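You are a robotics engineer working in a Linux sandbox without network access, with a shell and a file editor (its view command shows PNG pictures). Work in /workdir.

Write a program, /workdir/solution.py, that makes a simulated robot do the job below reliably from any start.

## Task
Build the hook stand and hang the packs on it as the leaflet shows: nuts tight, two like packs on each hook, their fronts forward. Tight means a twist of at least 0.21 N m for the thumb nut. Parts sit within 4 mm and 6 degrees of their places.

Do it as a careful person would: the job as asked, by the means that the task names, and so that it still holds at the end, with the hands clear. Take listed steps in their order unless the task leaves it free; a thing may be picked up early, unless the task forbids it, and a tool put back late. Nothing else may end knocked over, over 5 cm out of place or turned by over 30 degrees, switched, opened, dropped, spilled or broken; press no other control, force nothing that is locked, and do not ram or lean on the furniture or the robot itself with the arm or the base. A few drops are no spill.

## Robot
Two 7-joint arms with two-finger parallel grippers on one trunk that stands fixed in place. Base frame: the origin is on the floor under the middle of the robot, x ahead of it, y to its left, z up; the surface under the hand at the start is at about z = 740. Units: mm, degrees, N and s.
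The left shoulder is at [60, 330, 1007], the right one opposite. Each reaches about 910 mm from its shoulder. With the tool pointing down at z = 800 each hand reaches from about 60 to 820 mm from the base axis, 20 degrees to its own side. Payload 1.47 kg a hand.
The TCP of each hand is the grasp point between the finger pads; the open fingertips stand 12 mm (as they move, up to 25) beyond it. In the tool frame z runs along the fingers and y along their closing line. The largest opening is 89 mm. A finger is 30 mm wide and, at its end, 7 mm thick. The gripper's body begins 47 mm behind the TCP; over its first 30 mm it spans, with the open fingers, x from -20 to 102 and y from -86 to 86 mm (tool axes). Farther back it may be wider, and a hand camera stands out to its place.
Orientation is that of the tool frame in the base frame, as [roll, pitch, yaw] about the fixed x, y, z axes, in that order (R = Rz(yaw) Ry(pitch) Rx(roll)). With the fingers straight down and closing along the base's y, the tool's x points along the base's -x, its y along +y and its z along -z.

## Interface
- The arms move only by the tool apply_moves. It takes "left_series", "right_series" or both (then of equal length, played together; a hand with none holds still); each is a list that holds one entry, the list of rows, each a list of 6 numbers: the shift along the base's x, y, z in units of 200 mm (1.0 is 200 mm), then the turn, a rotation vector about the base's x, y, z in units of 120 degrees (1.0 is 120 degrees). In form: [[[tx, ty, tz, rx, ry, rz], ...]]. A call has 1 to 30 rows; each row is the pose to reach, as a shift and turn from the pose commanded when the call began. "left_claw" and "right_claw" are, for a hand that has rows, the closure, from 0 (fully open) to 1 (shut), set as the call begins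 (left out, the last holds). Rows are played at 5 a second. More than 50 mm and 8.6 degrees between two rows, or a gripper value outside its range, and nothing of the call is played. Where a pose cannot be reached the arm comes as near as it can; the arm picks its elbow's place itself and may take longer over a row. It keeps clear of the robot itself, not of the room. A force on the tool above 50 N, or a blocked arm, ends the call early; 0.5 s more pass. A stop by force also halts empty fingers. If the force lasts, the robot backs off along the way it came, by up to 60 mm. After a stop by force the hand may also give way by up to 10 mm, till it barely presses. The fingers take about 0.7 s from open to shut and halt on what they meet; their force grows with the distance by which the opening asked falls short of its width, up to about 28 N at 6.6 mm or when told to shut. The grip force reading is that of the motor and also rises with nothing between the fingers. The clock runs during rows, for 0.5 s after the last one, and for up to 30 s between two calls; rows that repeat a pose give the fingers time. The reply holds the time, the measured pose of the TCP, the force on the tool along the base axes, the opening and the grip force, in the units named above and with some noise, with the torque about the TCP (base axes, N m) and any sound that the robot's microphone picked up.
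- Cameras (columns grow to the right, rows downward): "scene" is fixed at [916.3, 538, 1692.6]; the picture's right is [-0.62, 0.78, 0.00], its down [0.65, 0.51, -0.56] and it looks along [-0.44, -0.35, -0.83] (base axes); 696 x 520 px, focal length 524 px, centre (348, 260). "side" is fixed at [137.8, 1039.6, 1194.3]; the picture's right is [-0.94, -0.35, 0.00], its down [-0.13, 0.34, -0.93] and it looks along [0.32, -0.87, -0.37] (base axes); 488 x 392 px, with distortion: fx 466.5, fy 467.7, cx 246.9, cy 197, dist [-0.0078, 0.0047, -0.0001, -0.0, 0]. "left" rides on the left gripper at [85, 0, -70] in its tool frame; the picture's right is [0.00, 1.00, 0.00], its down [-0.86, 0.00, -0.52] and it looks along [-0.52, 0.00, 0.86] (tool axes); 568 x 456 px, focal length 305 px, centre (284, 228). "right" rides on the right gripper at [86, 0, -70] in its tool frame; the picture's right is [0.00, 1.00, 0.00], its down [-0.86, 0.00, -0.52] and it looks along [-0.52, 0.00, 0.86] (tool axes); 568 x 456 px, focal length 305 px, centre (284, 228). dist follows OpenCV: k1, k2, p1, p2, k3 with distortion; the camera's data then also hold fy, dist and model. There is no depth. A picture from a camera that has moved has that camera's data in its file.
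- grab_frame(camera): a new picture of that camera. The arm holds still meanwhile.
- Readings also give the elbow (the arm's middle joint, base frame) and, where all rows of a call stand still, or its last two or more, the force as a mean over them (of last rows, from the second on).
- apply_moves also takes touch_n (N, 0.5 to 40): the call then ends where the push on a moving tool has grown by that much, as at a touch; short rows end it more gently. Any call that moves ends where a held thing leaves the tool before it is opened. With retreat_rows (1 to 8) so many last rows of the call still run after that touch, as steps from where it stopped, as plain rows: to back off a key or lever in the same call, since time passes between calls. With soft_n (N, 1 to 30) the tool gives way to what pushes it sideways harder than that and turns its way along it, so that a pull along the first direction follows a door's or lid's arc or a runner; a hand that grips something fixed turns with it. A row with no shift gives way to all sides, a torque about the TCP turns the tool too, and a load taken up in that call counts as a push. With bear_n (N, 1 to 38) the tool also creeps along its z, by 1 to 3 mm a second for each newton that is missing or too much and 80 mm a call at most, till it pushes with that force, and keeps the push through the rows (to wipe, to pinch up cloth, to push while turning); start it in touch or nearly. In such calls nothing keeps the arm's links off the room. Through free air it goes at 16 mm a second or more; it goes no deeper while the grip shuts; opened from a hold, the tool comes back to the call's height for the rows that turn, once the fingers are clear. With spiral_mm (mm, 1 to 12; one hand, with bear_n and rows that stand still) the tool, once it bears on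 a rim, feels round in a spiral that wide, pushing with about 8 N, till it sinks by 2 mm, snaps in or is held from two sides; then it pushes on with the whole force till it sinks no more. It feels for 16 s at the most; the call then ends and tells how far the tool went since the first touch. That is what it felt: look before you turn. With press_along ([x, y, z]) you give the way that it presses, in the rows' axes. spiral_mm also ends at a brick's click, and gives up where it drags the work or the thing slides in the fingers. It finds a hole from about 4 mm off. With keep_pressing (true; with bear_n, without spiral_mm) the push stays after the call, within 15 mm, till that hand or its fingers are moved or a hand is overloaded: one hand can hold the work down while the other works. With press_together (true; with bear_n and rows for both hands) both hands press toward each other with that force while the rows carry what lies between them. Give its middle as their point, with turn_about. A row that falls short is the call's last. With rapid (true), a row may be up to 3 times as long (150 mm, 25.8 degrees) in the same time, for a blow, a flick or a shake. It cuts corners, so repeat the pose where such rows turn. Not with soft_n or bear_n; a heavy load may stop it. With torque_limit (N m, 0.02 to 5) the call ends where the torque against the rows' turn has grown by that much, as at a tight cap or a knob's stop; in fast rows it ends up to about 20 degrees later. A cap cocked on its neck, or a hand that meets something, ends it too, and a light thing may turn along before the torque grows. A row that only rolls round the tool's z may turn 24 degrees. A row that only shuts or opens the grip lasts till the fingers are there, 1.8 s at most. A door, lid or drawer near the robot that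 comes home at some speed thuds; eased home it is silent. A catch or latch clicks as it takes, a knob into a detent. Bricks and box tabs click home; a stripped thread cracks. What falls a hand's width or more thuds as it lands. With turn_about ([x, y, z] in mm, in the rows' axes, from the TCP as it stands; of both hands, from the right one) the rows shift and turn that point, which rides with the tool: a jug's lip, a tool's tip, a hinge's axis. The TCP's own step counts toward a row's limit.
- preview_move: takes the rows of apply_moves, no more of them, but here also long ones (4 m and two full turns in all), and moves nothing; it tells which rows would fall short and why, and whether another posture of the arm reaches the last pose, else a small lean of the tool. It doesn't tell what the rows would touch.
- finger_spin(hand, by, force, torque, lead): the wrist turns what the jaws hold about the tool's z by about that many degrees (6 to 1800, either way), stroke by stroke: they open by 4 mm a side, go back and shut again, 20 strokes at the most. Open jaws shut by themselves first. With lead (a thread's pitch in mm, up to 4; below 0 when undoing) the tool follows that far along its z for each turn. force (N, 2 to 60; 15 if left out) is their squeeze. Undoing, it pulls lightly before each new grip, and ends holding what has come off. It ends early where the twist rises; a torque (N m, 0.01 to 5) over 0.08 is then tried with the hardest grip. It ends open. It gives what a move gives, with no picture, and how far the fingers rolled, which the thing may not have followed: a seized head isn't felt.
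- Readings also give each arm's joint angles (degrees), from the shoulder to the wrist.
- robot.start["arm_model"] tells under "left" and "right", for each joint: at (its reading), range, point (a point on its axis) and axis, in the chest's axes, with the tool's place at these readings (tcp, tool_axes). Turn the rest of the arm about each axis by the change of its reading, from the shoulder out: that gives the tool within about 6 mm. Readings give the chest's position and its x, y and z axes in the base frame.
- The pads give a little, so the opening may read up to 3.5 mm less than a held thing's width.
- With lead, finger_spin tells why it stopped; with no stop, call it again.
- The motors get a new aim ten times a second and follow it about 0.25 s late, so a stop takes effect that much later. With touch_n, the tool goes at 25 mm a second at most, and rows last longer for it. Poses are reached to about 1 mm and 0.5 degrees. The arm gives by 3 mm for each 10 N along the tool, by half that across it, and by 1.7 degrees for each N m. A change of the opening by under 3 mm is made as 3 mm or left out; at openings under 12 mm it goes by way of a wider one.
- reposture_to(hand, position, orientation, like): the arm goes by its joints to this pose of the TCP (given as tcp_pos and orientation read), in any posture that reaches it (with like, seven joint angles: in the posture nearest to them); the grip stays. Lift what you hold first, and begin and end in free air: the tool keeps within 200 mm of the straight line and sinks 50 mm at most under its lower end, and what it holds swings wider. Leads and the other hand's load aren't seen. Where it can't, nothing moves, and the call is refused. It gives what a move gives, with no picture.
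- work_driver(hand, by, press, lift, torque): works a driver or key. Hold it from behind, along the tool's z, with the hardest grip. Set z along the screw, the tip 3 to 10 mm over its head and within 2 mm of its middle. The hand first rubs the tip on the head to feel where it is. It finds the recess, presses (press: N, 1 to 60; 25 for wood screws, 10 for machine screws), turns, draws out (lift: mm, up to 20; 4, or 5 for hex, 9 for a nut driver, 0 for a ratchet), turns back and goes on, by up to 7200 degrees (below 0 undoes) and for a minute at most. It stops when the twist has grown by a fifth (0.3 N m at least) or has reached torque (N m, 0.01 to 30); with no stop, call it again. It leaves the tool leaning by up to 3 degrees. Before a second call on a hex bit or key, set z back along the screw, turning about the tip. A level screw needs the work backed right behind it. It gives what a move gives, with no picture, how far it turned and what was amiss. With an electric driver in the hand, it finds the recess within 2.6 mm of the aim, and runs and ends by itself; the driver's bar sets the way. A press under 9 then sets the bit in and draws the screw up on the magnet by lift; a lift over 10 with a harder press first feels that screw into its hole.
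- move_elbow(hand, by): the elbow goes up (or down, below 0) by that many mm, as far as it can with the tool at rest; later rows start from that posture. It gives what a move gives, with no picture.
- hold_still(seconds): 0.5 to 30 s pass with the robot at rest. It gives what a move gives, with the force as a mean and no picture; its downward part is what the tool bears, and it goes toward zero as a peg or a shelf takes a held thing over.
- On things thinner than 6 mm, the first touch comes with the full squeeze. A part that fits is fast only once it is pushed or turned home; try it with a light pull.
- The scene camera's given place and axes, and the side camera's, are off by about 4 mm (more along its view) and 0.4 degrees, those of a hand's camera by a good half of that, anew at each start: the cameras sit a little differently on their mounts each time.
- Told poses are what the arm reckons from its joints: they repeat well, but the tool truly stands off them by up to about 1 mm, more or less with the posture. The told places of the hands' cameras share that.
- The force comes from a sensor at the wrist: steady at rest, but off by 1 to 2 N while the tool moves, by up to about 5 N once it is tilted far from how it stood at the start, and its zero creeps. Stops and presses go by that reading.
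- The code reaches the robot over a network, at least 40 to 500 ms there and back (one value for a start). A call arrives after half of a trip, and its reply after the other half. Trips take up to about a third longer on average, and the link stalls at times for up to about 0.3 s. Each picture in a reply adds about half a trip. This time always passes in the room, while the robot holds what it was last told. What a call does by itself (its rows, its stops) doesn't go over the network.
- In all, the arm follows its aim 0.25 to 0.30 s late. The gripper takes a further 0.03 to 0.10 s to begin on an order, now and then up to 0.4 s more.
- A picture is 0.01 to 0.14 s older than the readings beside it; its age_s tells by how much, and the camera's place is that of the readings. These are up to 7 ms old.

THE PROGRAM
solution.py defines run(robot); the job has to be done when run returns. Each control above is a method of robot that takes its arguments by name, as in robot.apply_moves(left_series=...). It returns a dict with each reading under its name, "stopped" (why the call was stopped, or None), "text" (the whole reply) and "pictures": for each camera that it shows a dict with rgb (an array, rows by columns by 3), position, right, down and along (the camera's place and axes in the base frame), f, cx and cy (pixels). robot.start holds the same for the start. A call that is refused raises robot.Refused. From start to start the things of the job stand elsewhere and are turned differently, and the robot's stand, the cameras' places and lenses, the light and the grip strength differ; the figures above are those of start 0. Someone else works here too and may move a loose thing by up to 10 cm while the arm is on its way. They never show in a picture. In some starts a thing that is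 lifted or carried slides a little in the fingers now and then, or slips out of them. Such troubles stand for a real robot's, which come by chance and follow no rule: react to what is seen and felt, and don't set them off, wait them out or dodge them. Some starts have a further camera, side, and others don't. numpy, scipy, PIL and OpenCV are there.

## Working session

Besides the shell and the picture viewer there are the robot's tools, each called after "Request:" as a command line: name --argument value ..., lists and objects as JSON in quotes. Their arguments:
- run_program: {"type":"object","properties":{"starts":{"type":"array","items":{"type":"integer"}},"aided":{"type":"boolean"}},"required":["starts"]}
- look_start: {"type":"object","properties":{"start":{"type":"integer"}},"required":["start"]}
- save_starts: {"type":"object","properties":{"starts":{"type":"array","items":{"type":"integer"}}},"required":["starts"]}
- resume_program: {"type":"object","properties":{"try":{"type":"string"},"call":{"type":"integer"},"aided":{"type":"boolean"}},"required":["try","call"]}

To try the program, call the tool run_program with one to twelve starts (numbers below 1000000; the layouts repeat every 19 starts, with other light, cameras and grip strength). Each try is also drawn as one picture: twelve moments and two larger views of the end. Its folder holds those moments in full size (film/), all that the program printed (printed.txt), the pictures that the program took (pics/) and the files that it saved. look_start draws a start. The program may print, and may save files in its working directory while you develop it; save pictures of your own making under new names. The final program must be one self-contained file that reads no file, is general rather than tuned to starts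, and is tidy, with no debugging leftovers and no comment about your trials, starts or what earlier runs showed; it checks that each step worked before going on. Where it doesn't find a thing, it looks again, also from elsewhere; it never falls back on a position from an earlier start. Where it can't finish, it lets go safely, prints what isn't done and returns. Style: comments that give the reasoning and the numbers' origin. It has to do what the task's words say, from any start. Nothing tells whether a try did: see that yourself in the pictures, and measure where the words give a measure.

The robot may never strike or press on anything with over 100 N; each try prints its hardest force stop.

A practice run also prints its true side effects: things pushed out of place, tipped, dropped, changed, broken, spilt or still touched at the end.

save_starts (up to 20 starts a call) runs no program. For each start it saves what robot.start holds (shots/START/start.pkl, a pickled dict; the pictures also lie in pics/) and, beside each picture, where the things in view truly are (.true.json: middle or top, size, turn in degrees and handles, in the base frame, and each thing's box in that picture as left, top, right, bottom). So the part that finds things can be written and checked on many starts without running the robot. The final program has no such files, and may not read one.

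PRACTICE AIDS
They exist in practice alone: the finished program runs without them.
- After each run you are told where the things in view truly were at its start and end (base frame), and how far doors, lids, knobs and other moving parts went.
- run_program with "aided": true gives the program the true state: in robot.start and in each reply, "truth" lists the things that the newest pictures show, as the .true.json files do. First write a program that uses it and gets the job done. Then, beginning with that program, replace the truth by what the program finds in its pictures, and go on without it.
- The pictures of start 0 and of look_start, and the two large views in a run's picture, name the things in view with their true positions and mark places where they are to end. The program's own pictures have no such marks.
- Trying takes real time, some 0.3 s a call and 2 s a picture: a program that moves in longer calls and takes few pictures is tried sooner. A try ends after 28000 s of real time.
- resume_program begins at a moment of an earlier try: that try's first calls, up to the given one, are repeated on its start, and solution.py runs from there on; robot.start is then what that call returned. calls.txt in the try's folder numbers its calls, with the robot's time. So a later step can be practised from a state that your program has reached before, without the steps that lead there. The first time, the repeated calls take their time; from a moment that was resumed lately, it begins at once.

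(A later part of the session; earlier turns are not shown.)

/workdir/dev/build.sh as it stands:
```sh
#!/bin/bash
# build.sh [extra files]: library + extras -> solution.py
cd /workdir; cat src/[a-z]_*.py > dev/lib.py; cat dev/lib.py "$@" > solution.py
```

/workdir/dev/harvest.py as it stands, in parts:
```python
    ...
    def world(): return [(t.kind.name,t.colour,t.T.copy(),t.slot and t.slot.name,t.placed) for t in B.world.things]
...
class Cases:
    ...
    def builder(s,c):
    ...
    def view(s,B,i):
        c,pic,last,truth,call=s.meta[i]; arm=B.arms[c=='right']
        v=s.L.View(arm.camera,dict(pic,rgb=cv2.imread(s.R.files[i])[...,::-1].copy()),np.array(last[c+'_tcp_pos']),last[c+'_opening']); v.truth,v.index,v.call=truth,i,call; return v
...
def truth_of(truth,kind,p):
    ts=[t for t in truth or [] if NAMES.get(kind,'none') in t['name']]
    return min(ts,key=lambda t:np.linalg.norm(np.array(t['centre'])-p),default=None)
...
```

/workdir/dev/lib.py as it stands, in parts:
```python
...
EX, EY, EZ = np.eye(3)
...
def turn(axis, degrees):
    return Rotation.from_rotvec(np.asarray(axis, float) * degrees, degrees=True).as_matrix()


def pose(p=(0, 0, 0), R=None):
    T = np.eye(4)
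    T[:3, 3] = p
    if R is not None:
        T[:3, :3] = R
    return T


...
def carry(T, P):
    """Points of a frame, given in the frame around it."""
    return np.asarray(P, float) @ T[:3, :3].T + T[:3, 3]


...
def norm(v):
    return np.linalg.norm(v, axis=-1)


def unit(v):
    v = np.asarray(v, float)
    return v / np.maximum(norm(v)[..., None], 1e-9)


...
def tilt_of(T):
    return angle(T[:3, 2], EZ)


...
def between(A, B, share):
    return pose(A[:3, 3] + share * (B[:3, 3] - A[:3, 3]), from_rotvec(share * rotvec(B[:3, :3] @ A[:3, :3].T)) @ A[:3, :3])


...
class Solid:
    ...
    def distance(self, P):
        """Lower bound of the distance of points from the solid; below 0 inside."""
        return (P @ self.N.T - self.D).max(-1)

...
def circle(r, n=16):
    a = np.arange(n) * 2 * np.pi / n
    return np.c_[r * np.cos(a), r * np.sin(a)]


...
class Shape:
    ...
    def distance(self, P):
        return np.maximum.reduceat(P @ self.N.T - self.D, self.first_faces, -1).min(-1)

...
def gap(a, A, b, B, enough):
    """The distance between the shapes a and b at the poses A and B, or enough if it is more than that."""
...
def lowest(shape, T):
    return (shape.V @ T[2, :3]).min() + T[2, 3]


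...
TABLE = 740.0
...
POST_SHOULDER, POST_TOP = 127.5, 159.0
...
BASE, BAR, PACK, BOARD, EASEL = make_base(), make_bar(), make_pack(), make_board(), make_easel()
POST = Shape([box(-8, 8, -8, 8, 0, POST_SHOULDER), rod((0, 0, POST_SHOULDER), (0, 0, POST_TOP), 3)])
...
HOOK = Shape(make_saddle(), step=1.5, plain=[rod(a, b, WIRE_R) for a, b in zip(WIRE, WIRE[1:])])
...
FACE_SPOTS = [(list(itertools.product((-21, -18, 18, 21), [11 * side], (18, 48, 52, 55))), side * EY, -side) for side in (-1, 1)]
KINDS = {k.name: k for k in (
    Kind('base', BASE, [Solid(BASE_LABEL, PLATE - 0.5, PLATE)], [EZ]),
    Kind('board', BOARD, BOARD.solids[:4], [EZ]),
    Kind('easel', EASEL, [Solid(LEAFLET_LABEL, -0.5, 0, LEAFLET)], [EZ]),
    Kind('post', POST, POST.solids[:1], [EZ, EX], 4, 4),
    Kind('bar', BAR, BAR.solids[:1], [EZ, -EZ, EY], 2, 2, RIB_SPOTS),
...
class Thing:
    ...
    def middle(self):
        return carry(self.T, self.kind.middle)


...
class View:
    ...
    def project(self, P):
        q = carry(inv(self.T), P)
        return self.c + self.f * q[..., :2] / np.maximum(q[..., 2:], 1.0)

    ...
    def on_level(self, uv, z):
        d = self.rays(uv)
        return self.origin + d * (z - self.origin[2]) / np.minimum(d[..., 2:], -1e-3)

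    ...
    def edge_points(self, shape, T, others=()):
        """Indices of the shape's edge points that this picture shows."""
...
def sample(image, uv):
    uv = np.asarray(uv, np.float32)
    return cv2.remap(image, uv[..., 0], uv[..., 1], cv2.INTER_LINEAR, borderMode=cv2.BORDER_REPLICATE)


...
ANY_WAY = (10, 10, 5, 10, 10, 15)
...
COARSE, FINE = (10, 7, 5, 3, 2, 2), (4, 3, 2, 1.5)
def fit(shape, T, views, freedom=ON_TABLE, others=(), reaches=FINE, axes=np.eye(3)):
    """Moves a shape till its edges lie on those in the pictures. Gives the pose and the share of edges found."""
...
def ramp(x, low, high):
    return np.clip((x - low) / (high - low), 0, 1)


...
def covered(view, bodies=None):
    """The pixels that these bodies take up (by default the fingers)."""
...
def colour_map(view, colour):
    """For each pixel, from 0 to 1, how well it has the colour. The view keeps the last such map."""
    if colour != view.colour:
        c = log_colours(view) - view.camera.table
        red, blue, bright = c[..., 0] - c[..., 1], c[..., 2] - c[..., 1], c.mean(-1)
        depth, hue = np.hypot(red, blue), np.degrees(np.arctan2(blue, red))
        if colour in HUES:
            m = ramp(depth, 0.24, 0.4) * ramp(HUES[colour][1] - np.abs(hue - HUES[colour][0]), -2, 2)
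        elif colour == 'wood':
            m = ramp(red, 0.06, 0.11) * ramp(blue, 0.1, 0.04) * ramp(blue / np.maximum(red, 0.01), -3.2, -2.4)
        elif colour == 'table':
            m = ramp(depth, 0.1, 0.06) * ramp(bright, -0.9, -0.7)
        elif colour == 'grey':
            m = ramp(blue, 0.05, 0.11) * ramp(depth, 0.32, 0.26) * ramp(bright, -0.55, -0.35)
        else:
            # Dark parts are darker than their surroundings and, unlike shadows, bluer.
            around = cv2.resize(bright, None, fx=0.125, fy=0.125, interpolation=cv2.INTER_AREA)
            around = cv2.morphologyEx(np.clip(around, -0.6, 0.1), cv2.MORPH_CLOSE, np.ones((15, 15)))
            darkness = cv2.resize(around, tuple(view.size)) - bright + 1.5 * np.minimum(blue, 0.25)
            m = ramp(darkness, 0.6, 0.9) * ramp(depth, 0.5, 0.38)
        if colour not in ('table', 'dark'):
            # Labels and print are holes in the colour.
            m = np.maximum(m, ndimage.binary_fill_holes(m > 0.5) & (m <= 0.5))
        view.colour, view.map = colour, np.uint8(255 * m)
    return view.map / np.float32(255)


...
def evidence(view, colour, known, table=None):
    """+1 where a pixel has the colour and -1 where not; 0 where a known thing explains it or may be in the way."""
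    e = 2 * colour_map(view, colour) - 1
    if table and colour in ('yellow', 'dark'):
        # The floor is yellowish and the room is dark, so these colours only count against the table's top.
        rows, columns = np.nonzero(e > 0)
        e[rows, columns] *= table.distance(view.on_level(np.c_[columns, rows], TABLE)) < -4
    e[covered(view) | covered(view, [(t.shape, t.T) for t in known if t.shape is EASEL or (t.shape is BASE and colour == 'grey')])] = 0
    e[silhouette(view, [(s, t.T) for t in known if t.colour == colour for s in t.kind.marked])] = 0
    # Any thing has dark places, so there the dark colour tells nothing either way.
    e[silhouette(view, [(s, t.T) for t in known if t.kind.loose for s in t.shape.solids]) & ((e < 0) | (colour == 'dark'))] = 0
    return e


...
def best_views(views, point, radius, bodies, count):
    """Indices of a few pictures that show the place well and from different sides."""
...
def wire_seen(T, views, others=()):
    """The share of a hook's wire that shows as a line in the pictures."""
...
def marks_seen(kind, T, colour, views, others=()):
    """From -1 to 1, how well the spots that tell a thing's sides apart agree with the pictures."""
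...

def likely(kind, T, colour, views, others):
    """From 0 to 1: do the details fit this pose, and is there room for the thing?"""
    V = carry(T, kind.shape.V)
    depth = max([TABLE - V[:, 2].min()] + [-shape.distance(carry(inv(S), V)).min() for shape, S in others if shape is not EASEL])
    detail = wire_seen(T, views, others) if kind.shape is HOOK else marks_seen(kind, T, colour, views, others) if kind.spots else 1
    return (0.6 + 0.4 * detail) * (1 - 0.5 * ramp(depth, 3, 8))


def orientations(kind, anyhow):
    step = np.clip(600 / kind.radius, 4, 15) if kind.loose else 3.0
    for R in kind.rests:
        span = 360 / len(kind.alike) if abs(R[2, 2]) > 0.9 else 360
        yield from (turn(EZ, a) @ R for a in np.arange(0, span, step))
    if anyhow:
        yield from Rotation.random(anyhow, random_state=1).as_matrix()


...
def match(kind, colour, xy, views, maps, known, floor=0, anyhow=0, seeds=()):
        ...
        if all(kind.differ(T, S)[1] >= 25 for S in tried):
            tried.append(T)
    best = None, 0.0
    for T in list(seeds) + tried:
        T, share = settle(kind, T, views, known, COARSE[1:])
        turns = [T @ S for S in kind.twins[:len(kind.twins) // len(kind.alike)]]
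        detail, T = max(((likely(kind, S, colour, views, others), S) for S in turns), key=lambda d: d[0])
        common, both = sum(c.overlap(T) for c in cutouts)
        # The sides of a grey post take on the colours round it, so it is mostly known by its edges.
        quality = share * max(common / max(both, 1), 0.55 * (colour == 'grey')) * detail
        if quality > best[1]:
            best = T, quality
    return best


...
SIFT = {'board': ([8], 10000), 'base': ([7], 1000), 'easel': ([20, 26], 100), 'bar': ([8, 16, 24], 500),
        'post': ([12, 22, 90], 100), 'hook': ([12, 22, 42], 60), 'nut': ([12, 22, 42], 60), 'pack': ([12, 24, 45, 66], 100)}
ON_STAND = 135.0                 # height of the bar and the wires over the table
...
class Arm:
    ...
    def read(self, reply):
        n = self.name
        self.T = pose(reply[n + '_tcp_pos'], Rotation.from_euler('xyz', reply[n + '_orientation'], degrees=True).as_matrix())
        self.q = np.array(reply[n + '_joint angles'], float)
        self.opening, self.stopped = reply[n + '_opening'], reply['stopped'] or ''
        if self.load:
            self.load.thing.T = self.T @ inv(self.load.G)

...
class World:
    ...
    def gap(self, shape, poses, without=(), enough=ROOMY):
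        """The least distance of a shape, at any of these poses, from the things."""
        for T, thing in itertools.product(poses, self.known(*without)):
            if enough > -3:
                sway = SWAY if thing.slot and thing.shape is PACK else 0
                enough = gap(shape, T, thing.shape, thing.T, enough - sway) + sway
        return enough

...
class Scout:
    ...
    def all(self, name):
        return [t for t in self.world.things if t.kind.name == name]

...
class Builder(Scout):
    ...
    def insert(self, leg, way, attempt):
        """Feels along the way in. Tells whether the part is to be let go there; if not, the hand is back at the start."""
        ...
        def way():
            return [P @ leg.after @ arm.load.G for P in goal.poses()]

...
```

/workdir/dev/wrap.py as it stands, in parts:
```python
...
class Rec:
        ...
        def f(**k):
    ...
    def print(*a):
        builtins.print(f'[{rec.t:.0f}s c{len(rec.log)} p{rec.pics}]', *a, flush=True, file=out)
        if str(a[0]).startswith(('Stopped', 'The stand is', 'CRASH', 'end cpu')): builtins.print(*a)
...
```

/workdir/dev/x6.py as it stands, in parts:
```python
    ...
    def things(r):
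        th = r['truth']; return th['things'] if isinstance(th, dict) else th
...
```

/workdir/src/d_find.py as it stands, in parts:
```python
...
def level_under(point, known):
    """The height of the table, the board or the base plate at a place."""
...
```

View /tmp/a.png

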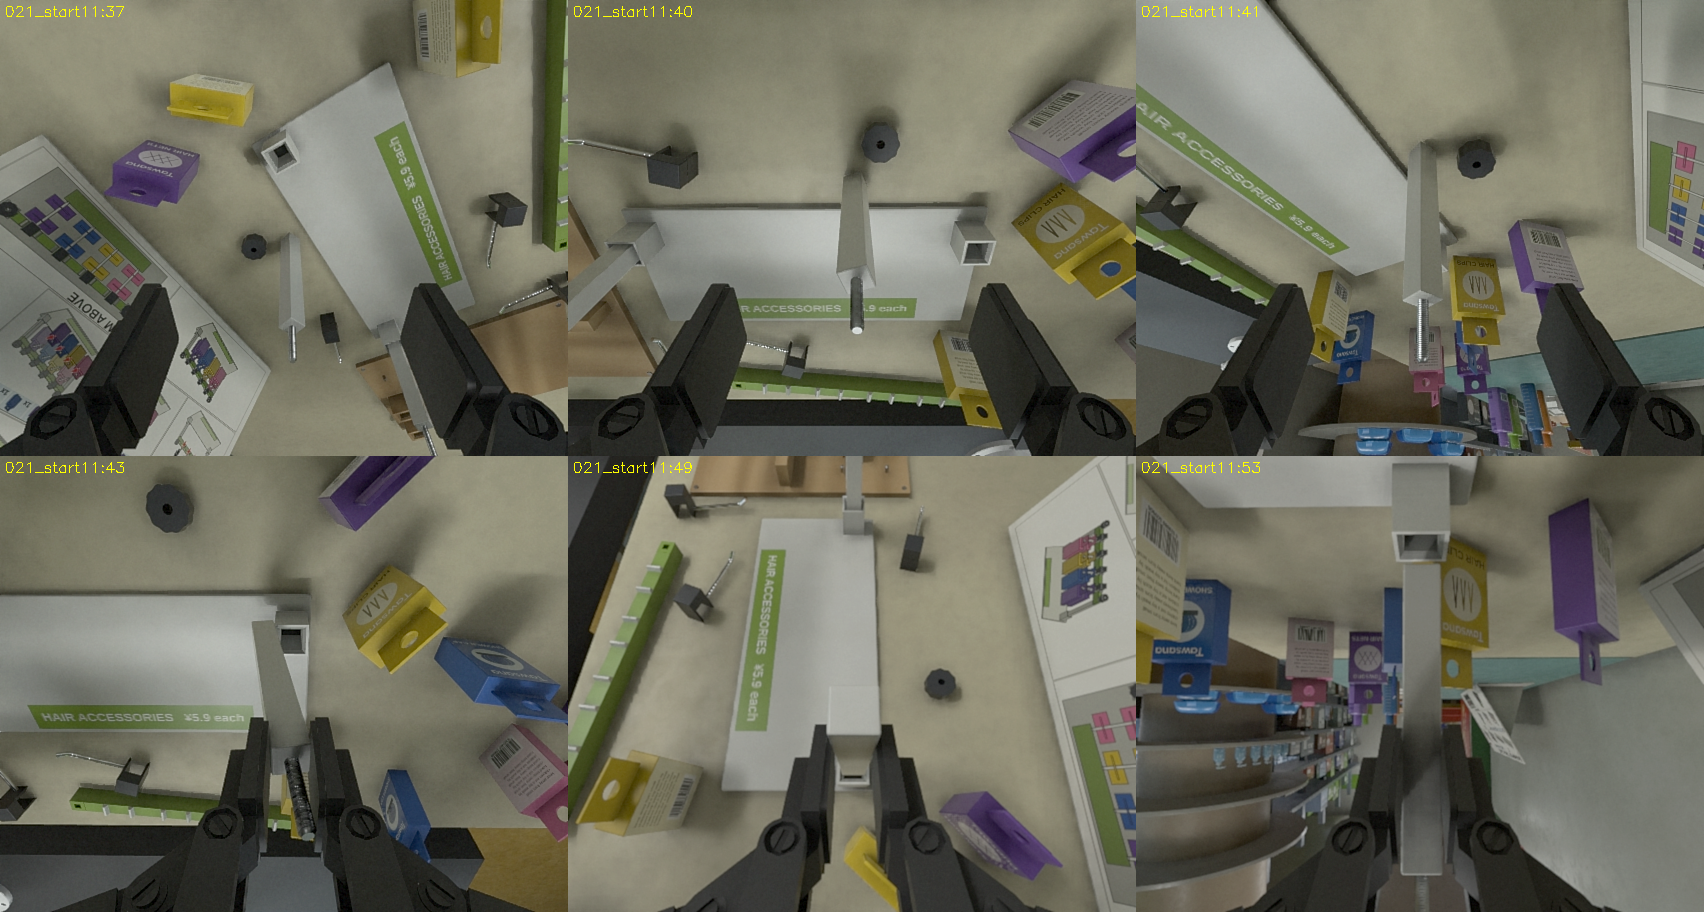

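```bash
cd /workdir && grep -l "post slipped\|post is not\|post does not" runs/*/log.txt runs/*/printed.txt 2>/dev/null; sed -n 50,80p dev/harvest.py; python - <<'E'
import cv2; print(cv2.__version__, hasattr(cv2,'createLineSegmentDetector'))
E
ls dev/cases; (python dev/harvest.py 021_start71 021_start58 021_start81 > /tmp/h1.txt 2>&1 &) ; python dev/harvest.py 021_start11 021_start57; cat /tmp/h1.txt
```

```text
runs/013_start14/log.txt
runs/016_start15/log.txt
runs/021_start11/log.txt
runs/021_start71/log.txt
runs/012_start3/printed.txt
                for x in B.slots:
                    if x.name==sl: x.thing,t.slot,t.placed=t,x,pl
        return B
    def view(s,B,i):
        c,pic,last,truth,call=s.meta[i]; arm=B.arms[c=='right']
        v=s.L.View(arm.camera,dict(pic,rgb=cv2.imread(s.R.files[i])[...,::-1].copy()),np.array(last[c+'_tcp_pos']),last[c+'_opening']); v.truth,v.index,v.call=truth,i,call; return v
NAMES={'base':'base','post':'post','bar':'crossbar','hook':'saddle','pack':'pack'}
def truth_of(truth,kind,p):
    ts=[t for t in truth or [] if NAMES.get(kind,'none') in t['name']]
    return min(ts,key=lambda t:np.linalg.norm(np.array(t['centre'])-p),default=None)
if __name__=='__main__':
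    for n in sys.argv[1:]: harvest(n)
4.12.0 True
013_start0.pkl
013_start1.pkl
013_start12.pkl
013_start14.pkl
013_start5.pkl
013_start6.pkl
013_start8.pkl
013_start9.pkl
016_start1.pkl
016_start10.pkl
016_start11.pkl
016_start13.pkl
016_start15.pkl
016_start16.pkl
016_start17.pkl
016_start18.pkl
016_start2.pkl
016_start4.pkl
018_start11.pkl
018_start22.pkl
018_start26.pkl
018_start55.pkl
021_start11 218 798 800
021_start57 187 671 673
021_start71 41 294 296
```

```bash
cd /workdir && grep -n "post" runs/013_start14/log.txt runs/016_start15/log.txt | cut -c1-160; python - <<'E'
import sys; sys.path.insert(0,'/workdir/dev')
from harvest import *
import lib as L
for name in ['021_start71','021_start11','013_start14','016_start15']:
    C=Cases(name,L)
    for c in C.cases:
        n=sum(w[0]=='post' for w in c['world'])
        if (c['what']=='stock' and n<2 and len(c['views'])<10) or (c['what']=='locate' and c['world'][c['thing']][0]=='post'):
            v=C.meta[c['views'][0]]
            print(name,c['what'],c['views'],[(t['centre'],t['tilt']) for t in v[3] or [] if 'post' in t['name']])
E
```

```text
runs/013_start14/log.txt:1:[160s c67 p30] left post [554. 350. 748.] -> left post cost 0.1 tilts 0 0 G [  0.   0. 123.] cpu 61
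runs/013_start14/log.txt:4:[193s c83 p34] The left post sits 0.8 mm and 0.9 degrees off its place.
runs/013_start14/log.txt:5:[200s c87 p36] left post [555. 280. 748.] -> right post cost 0.2 tilts 0 0 G [  0.   0. 123.] cpu 66
runs/013_start14/log.txt:7:[214s c93 p37] Setback: the post slipped out of the fingers.
runs/013_start14/log.txt:8:[214s c93 p37] The post is not where it was.
runs/013_start14/log.txt:9:[422s c185 p81] Setback: there was no part for the right post.
runs/013_start14/log.txt:10:[520s c226 p99] Setback: there was no part for the right post.
runs/013_start14/log.txt:11:[602s c260 p115] Setback: there was no part for the right post.
runs/013_start14/log.txt:12:[694s c297 p131] Setback: there was no part for the right post.
runs/013_start14/log.txt:13:[793s c340 p151] Setback: there was no part for the right post.
runs/013_start14/log.txt:14:[793s c340 p151] Stopped: the right post cannot be put in place.
runs/013_start14/log.txt:15:[824s c342 p151] Not done: right post, crossbar, left nut, right nut, hook 1, hook 2, hook 3, hook 4, back pink pack, back yellow pa
runs/016_start15/log.txt:1:[165s c67 p30] left post [555. 300. 748.] -> left post cost 0.1 tilts 0 0 G [  0.   0. 123.] cpu 103
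runs/016_start15/log.txt:3:[183s c74 p31] Setback: the post slipped out of the fingers.
runs/016_start15/log.txt:4:[183s c74 p31] The post is not where it was.
runs/016_start15/log.txt:6:[216s c88 p38]    examine post: moved 2.9 mm 180 deg, up [0.96 0.3  0.01]
runs/016_start15/log.txt:7:[216s c88 p38] left post [555. 231. 748.] -> left post cost 0.3 tilts 0 0 G [  0.   0. 123.] cpu 113
runs/016_start15/log.txt:14:[286s c121 p47] The left post sits 0.5 mm and 0.5 degrees off its place.
runs/016_start15/log.txt:15:[297s c125 p49] left post [690. 342. 747.] -> spot cost 14.4 tilts 17 0 G [  0. -25.  78.] cpu 120
runs/016_start15/log.txt:16:[335s c141 p53]    examine post: moved 1.2 mm 180 deg, up [1. 0. 0.]
runs/016_start15/log.txt:17:[335s c141 p53] left post [633.  64. 748.] -> right post cost 21.2 tilts 45 45 G [  0.  26. 126.] cpu 122
runs/016_start15/log.txt:18:[379s c158 p57] The right post sits 0.4 mm and 1.1 degrees off its place.
runs/016_start15/log.txt:32:[682s c229 p80] The right post sits 0.8 mm and 1.0 degrees off its place.
021_start71 locate [48, 49] [([555.0, 350.0, 827.0], 0), ([555.0, 280.0, 827.0], 0)]
021_start71 locate [54, 55] [([487.0, 123.0, 826.0], 0), ([555.0, 280.0, 827.0], 0)]
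021_start71 locate [63, 64] [([487.0, 123.0, 826.0], 0), ([478.0, -81.0, 769.0], 104)]
021_start71 stock [65, 66, 67] [([487.0, 123.0, 826.0], 0), ([478.0, -81.0, 769.0], 104)]
021_start71 locate [68, 69] [([487.0, 123.0, 826.0], 0), ([478.0, -81.0, 769.0], 104)]
021_start71 stock [70, 71, 72] [([487.0, 123.0, 826.0], 0), ([478.0, -81.0, 769.0], 104)]
021_start71 locate [73, 74] [([487.0, 123.0, 826.0], 0), ([478.0, -81.0, 769.0], 104)]
021_start71 stock [75, 76, 77] [([487.0, 123.0, 826.0], 0), ([478.0, -81.0, 769.0], 104)]
021_start71 locate [78, 79] [([487.0, 123.0, 826.0], 0), ([478.0, -81.0, 769.0], 104)]
021_start71 stock [80, 81, 82] [([487.0, 123.0, 826.0], 0), ([478.0, -81.0, 769.0], 104)]
021_start71 locate [83, 84] [([487.0, 123.0, 826.0], 0), ([478.0, -81.0, 769.0], 104)]
021_start11 locate [28, 29] [([555.0, 350.0, 827.0], 0), ([555.0, 280.0, 827.0], 0)]
021_start11 locate [34, 35] [([510.0, 106.0, 826.0], 0), ([555.0, 280.0, 827.0], 0)]
021_start11 stock [37, 38, 39] [([510.0, 106.0, 826.0], 0), ([558.0, -85.0, 819.0], 0)]
021_start11 locate [40, 41] [([510.0, 106.0, 826.0], 0), ([558.0, -85.0, 819.0], 0)]
021_start11 locate [44, 45] [([510.0, 106.0, 826.0], 0), ([507.0, -135.0, 755.0], 90)]
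021_start11 locate [50, 51] [([510.0, 106.0, 826.0], 0), ([631.0, -443.0, 748.0], 90)]
013_start14 locate [28, 29] [([555.0, 350.0, 827.0], 0), ([555.0, 280.0, 827.0], 0)]
013_start14 locate [34, 35] [([487.0, 123.0, 826.0], 0), ([555.0, 280.0, 827.0], 0)]
013_start14 stock [37, 38, 39] [([487.0, 123.0, 826.0], 0), ([571.0, 199.0, 827.0], 0)]
013_start14 stock [40, 41, 42] [([487.0, 123.0, 826.0], 0), ([571.0, 199.0, 827.0], 0)]
016_start15 locate [28, 29] [([555.0, 300.0, 827.0], 0), ([555.0, 230.0, 827.0], 0)]
016_start15 stock [31, 32, 33] [([643.0, 349.0, 748.0], 90), ([555.0, 230.0, 827.0], 0)]
016_start15 locate [34, 35] [([643.0, 349.0, 748.0], 90), ([555.0, 230.0, 827.0], 0)]
016_start15 locate [36, 37] [([643.0, 349.0, 748.0], 90), ([555.0, 230.0, 827.0], 0)]
016_start15 locate [51, 52] [([594.0, -4.0, 748.0], 90), ([489.0, 69.0, 826.0], 0)]
```

```bash
cd /workdir && cp -r src /tmp/src021 && python - <<'E'
import sys; sys.path.insert(0,'dev'); from ed import *
sub(D,'''            m = ramp(blue, 0.05, 0.11) * ramp(depth, 0.32, 0.26) * ramp(bright, -0.55, -0.35)
''','''            m = ramp(depth, 0.45, 0.35) * ramp(bright, -1.0, -0.8)
''')
sub(D,"if colour not in ('table', 'dark'):","if colour not in ('table', 'dark', 'grey'):")
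sub(D,"for t in known if t.shape is EASEL or (t.shape is BASE and colour == 'grey')])] = 0","for t in known if t.shape is EASEL])] = 0")
sub(D,'''        # The sides of a grey post take on the colours round it, so it is mostly known by its edges.
        quality = share * max(common / max(both, 1), 0.55 * (colour == 'grey')) * detail
''','''        quality = share * detail * common / max(both, 1)
''')
sub(D,"        'post': ([12, 22, 90], 100), 'hook'","        'hook'")
between(D,"def likely(","def orientations(",'''def likely(kind, T, colour, views, others):
    """From 0 to 1: do the details fit this pose, is there room for the thing, and does it rest on something?"""
    room = min([lowest(kind.shape, T) - TABLE] + [gap(kind.shape, T, shape, S, 12) for shape, S in others])
    detail = wire_seen(T, views, others) if kind.shape is HOOK else marks_seen(kind, T, colour, views, others) if kind.spots else 1
    return (0.6 + 0.4 * detail) * (1 - 0.5 * ramp(abs(room), 3, 8) * kind.loose)


''')
open(D,'a').write('''

# A post is as grey as the base and takes on the colours round it, so it is sought by its long edges.

def long_edges(view, known, table):
    """Straight edges over the table that belong to no known thing, as the rays through their two ends."""
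    flat = [t for t in known if t.shape in (BASE, BOARD)]
    taken = np.uint8(covered(view) | covered(view, [(t.shape, t.T) for t in known if t not in flat]))
    for t in flat:
        for uv in view.project(carry(t.T, t.shape.P[view.edge_points(t.shape, t.T)])):
            cv2.circle(taken, np.int32(uv.round()), 3, 1, -1)
    found = cv2.createLineSegmentDetector(quant=1.2).detect(np.uint8(view.image.mean(-1) / 66))[0]
    ends = np.reshape([] if found is None else found, (-1, 2, 2))
    ends = ends[(norm(ends[:, 0] - ends[:, 1]) > 25) & (table.distance(view.on_level(ends, TABLE)).min(1) < -10)]
    return view.rays(np.reshape([e for e in ends if sample(taken, np.linspace(*e, 10)[None]).mean() < 0.4], (-1, 2, 2)))


def shared_edges(views, known, table):
    """The middles and directions of the edges that two pictures share, the longest first."""
    found = []
    for (a, A), (b, B) in itertools.combinations([(v.origin, long_edges(v, known, table)) for v in views], 2):
        # An edge spans a plane with its camera. The rays through its ends meet the other edge's plane in two points.
        m, n = (unit(np.cross(rays[:, 0], rays[:, 1])) for rays in (A, B))
        i, j = np.nonzero(np.abs(m @ n.T) < 0.985)
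        P = np.concatenate([o + rays * ((normal @ (other - o))[:, None, None] / (rays @ normal[..., None] + 1e-9))
                            for o, rays, other, normal in ((a, A[i], b, n[j]), (b, B[j], a, m[i]))], 1)
        d = unit(np.cross(m[i], n[j]))
        s = np.sort((P @ d[..., None]).reshape(-1, 2, 2))
        common, whole = s[..., 1].min(1) - s[..., 0].max(1), np.ptp(s, (1, 2))
        ok = (common > 20) & (whole < POST_TOP) & (np.abs(P[..., 2] - TABLE - 80).max(1) < 90) & (table.distance(P).max(1) < 30)
        found += zip(common[ok] ** 2 / whole[ok], P[ok].mean(1), d[ok])
    edges = []
    for _, p, d in sorted(found, key=lambda f: -f[0]):
        if all(norm(np.cross(p - q, e)) > 4 or abs(d @ e) < 0.99 for q, e in edges):
            edges.append((p, d))
    return edges


def fit_post(guesses, views, known):
    """The best of these poses for a post, as (quality, thing). Its long edges also fit when it is shifted or reversed."""
    kind, others = KINDS['post'], [(t.shape, t.T) for t in known]
    views = [views[i] for i in best_views(views, carry(guesses[0], kind.middle), kind.radius, others, 4)]
    T, share = max((fit(POST, T, views, ANY_WAY, others, COARSE[2:5]) for T in guesses if views), key=lambda f: f[1], default=(None, 0))
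    if share < 0.25:
        return 0.0, None
    shifts = [T @ pose((kind.middle[2] + z) * EZ, turn(EX, a)) @ pose(-kind.middle) for z in range(-50, 51, 5) for a in (0, 180)]
    shifts.sort(key=lambda S: -fit(POST, S, views, ANY_WAY, others, (3,))[1])
    rated = []
    for T, share in (settle(kind, S, views, known) for S in shifts[:4]):
        # A picture of a whole post has some 250 edge points; a few of them fit anywhere.
        seen = sum(len(v.edge_points(POST, T, others)) for v in views)
        rated.append((0.55 * share * ramp(seen, 100, 350) * likely(kind, T, 'grey', views, others), Thing(kind, 'grey', T)))
    return max(rated, key=lambda r: r[0])


def find_posts(views, known, table, seeds):
    """Posts as (quality, thing): first those at the seeds, then those along the edges that the pictures share."""
    yield from sorted((fit_post([T], views, known) for T in seeds), key=lambda f: -f[0])
    found = []
    for p, d in shared_edges(views, known, table)[:12]:
        x = unit(np.cross(d, EZ) + 1e-6 * EX)
        # The edge may be any of the four, and the post rolled in any way.
        frames = [pose(p, np.c_[x, np.cross(d, x), d] @ turn(EZ, a)) for a in range(0, 360, 45)]
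        found.append(fit_post([T @ pose((8, 8, -POST_SHOULDER / 2)) for T in frames], views, known))
    yield from sorted(found, key=lambda f: -f[0])
''')
sub(B,"KINDS = {k.name","POST_SPOTS = [([8 * n + z * EZ for z in (30, 65, 100)], n, 1) for n in (EX, EY, -EX, -EY)]\nKINDS = {k.name")
sub(B,"[EZ, EX], 4, 4),","[EZ, EX], 4, 4, POST_SPOTS),")
E
bash dev/build.sh dev/wrap.py; cat > dev/t_post.py <<'E'
import sys,time; sys.path.insert(0,'/workdir/dev')
from harvest import *
import lib as L
from lib import *
np.set_printoptions(suppress=True,linewidth=200)
for name in sys.argv[1:]:
    C=Cases(name,L)
    for c in C.cases:
        n=sum(w[0]=='post' for w in c['world'])
        if not((c['what']=='stock' and n<2 and len(c['views'])<10) or (c['what']=='locate' and c['world'][c['thing']][0]=='post')): continue
        B=C.builder(c); vs=[C.view(B,i) for i in c['views']]; t=B.world.things[c['thing']] if c['what']=='locate' else None
        known=B.world.known(t); t0=time.process_time()
        r=[(q,x) for q,x in find_posts(vs,known,B.world.table,[t.T] if t else [])]
        def d(q,x):
            if x is None: return '-'
            tr=truth_of(vs[0].truth,'post',x.middle); return f"{q:.2f}/{norm(carry(x.T,POST.middle)-tr['centre']):.0f}"
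        print(name[4:],c['what'],c['views'],'seed '+d(*r.pop(0)) if t else '',' '.join(d(*a) for a in r),f'{time.process_time()-t0:.0f}s',flush=True)
E
(python dev/t_post.py 021_start11 013_start14 016_start15 > /tmp/p1.txt 2>&1 &); python dev/t_post.py 021_start71; sleep 20; cat /tmp/p1.txt
```

```text
start71 locate [48, 49] seed 0.14/1 0.04/101 0.02/90 - 2s
start71 locate [54, 55] seed 0.17/1 0.14/30 0.13/9 0.07/45 0.06/101 0.06/118 0.02/107 4s
start71 locate [63, 64] seed - 0.49/1 0.49/1 0.49/1 0.13/36 0.13/53 0.12/20 0.09/37 4s
start71 stock [65, 66, 67]  0.47/1 0.47/1 0.47/1 0.47/1 0.19/106 0.14/15 0.14/14 0.09/64 0.08/54 0.08/152 - - 9s
start71 locate [68, 69] seed -  0s
start71 stock [70, 71, 72]   0s
start71 locate [73, 74] seed -  0s
start71 stock [75, 76, 77]   0s
start71 locate [78, 79] seed - 0.46/6 0.46/3 0.46/5 0.23/16 0.12/14 0.10/72 0.09/39 0.08/48 0.07/38 0.07/69 - 7s
start71 stock [80, 81, 82]  0.51/1 0.51/1 0.51/1 0.50/1 0.50/1 0.18/15 0.16/35 0.13/28 0.10/32 0.10/52 0.01/95 0.01/113 10s
start71 locate [83, 84] seed -  0s
start11 locate [28, 29] seed 0.19/5 0.15/95 0.06/103 0.06/103 0.06/67 0.04/118 4s
start11 locate [34, 35] seed 0.20/1 0.20/1 0.20/1 0.14/9 0.12/12 0.08/82 0.08/100 0.07/39 0.06/90 0.05/110 - 0.00/151 - 7s
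start11 stock [37, 38, 39]  0.39/1 0.15/149 0.09/91 0.09/43 0.07/111 0.07/215 0.06/168 - 0.00/162 7s
start11 locate [40, 41] seed 0.38/1 0.38/1 0.38/1 0.25/1 0.12/51 4s
start11 locate [44, 45] seed 0.06/84  1s
start11 locate [50, 51] seed 0.39/1 0.39/1 0.39/1 0.39/1 0.39/1 0.19/12 0.12/40 0.11/16 5s
start14 locate [28, 29] seed 0.19/5 0.08/102 0.05/111 - 2s
start14 locate [34, 35] seed 0.21/1 0.12/21 0.11/31 0.09/73 0.09/134 0.07/43 0.06/65 0.06/102 0.05/123 0.03/142 0.03/152 - - 7s
start14 stock [37, 38, 39]  0.25/31 0.24/31 0.24/30 0.24/30 0.24/30 0.24/15 0.09/140 0.07/144 7s
start14 stock [40, 41, 42]  0.22/31 0.22/31 0.22/31 0.19/10 0.06/152 6s
start15 locate [28, 29] seed 0.14/1 0.26/86 0.06/31 3s
```

```bash
cd /workdir && python - <<'E'
import sys; sys.path.insert(0,'dev'); from ed import *
old=open('/tmp/src021/d_find.py').read()
between(D,"def likely(","def orientations(",old[old.index("def likely("):old.index("def orientations(")])
between(D,"def fit_post(","def find_posts(",'''def post_quality(T, share, views, known):
    """A post is grey, and it rests on something. Only when it is upright can it be in a holder or a socket."""
    others, upright = [(t.shape, t.T) for t in known], tilt_of(T) < 5
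    room = min([lowest(POST, T) - (level_under(T[:3, 3], known) if upright else TABLE)]
               + [gap(POST, T, shape, S, 12) for shape, S in others if not (upright and shape in (BASE, BOARD))])
    # A picture of a whole post has some 250 edge points; a few of them fit anywhere.
    seen = ramp(sum(len(v.edge_points(POST, T, others)) for v in views), 100, 350)
    return share * seen * (0.35 + 0.2 * marks_seen(KINDS['post'], T, 'grey', views, others)) * (1 - 0.5 * ramp(abs(room), 3, 8))


def fit_post(guesses, views, known):
    """The best of these poses for a post, as (quality, thing). Its long edges also fit when it is shifted or reversed."""
    kind, others = KINDS['post'], [(t.shape, t.T) for t in known]
    views = [views[i] for i in best_views(views, carry(guesses[0], kind.middle), kind.radius, others, 4)]
    T, share = max((fit(POST, T, views, ANY_WAY, others, COARSE[2:5]) for T in guesses if views), key=lambda f: f[1], default=(None, 0))
    if share < 0.25:
        return 0.0, None
    shifts = [T @ pose((kind.middle[2] + z) * EZ, turn(EX, a)) @ pose(-kind.middle) for z in range(-50, 51, 5) for a in (0, 180)]
    shifts.sort(key=lambda S: -post_quality(*fit(POST, S, views, ANY_WAY, others, (3,)), views, known))
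    fits = [settle(kind, S, views, known) for S in shifts[:4]]
    return max(((post_quality(T, share, views, known), Thing(kind, 'grey', T)) for T, share in fits), key=lambda f: f[0])


''')
E
bash dev/build.sh dev/wrap.py; (python dev/t_post.py 021_start11 013_start14 > /tmp/p1.txt 2>&1 &); python dev/t_post.py 021_start71 016_start15; cat /tmp/p1.txt
```

```text
start71 locate [48, 49] seed 0.23/1 0.11/10 0.04/115 - 6s
start71 locate [54, 55] seed 0.30/1 0.30/1 0.14/9 0.12/18 0.07/113 0.07/50 0.06/124 12s
start71 locate [63, 64] seed - 0.49/1 0.49/1 0.49/1 0.22/20 0.20/91 0.13/53 0.09/33 13s
start71 stock [65, 66, 67]  0.47/1 0.47/1 0.47/1 0.47/1 0.21/77 0.21/77 0.21/69 0.17/88 0.15/85 0.10/136 - - 31s
start71 locate [68, 69] seed -  0s
start71 stock [70, 71, 72]   0s
start71 locate [73, 74] seed -  0s
start71 stock [75, 76, 77]   0s
start71 locate [78, 79] seed - 0.46/6 0.46/3 0.46/5 0.23/16 0.14/14 0.13/57 0.13/93 0.11/30 0.11/113 0.08/48 - 19s
start71 stock [80, 81, 82]  0.51/1 0.51/1 0.51/1 0.39/18 0.31/3 0.20/33 0.19/11 0.13/28 0.10/61 0.10/32 0.02/43 0.00/131 29s
start71 locate [83, 84] seed -  0s
start15 locate [28, 29] seed 0.25/1 0.26/86 0.11/32 5s
start15 stock [31, 32, 33]  0.41/1 0.41/1 0.08/141 0.07/118 0.07/97 - - - - - 14s
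start15 locate [34, 35] seed 0.34/1 0.34/1 0.14/23 - 6s
start15 locate [36, 37] seed 0.33/0 0.33/0 - 4s
start15 locate [51, 52] seed 0.44/1 0.44/1 0.44/1 0.44/1 0.32/1 0.32/1 0.17/5 0.14/22 0.12/30 0.10/109 0.09/45 - 18s
start11 locate [28, 29] seed 0.32/1 0.19/4 0.15/95 0.13/94 0.08/101 0.07/99 11s
start11 locate [34, 35] seed 0.35/1 0.35/1 0.35/1 0.18/16 0.17/7 0.14/90 0.11/95 0.11/84 0.10/128 0.08/120 0.00/188 - - 18s
start11 stock [37, 38, 39]  0.39/1 0.18/160 0.17/36 0.09/95 0.08/212 0.08/164 0.07/111 - 0.00/162 22s
start11 locate [40, 41] seed 0.38/1 0.38/1 0.38/1 0.25/1 0.21/35 10s
start11 locate [44, 45] seed 0.09/87  1s
start11 locate [50, 51] seed 0.40/1 0.39/1 0.39/1 0.39/1 0.39/1 0.19/12 0.12/40 0.11/16 12s
start14 locate [28, 29] seed 0.30/1 0.07/99 0.06/111 - 6s
start14 locate [34, 35] seed 0.36/1 0.35/1 0.14/16 0.14/81 0.12/94 0.12/82 0.11/90 0.07/43 0.07/109 0.07/59 0.03/142 - - 20s
start14 stock [37, 38, 39]  0.46/1 0.46/1 0.46/1 0.46/1 0.46/1 0.26/14 0.17/104 0.11/182 22s
start14 stock [40, 41, 42]  0.41/1 0.41/1 0.41/1 0.19/9 0.10/200 16s
```

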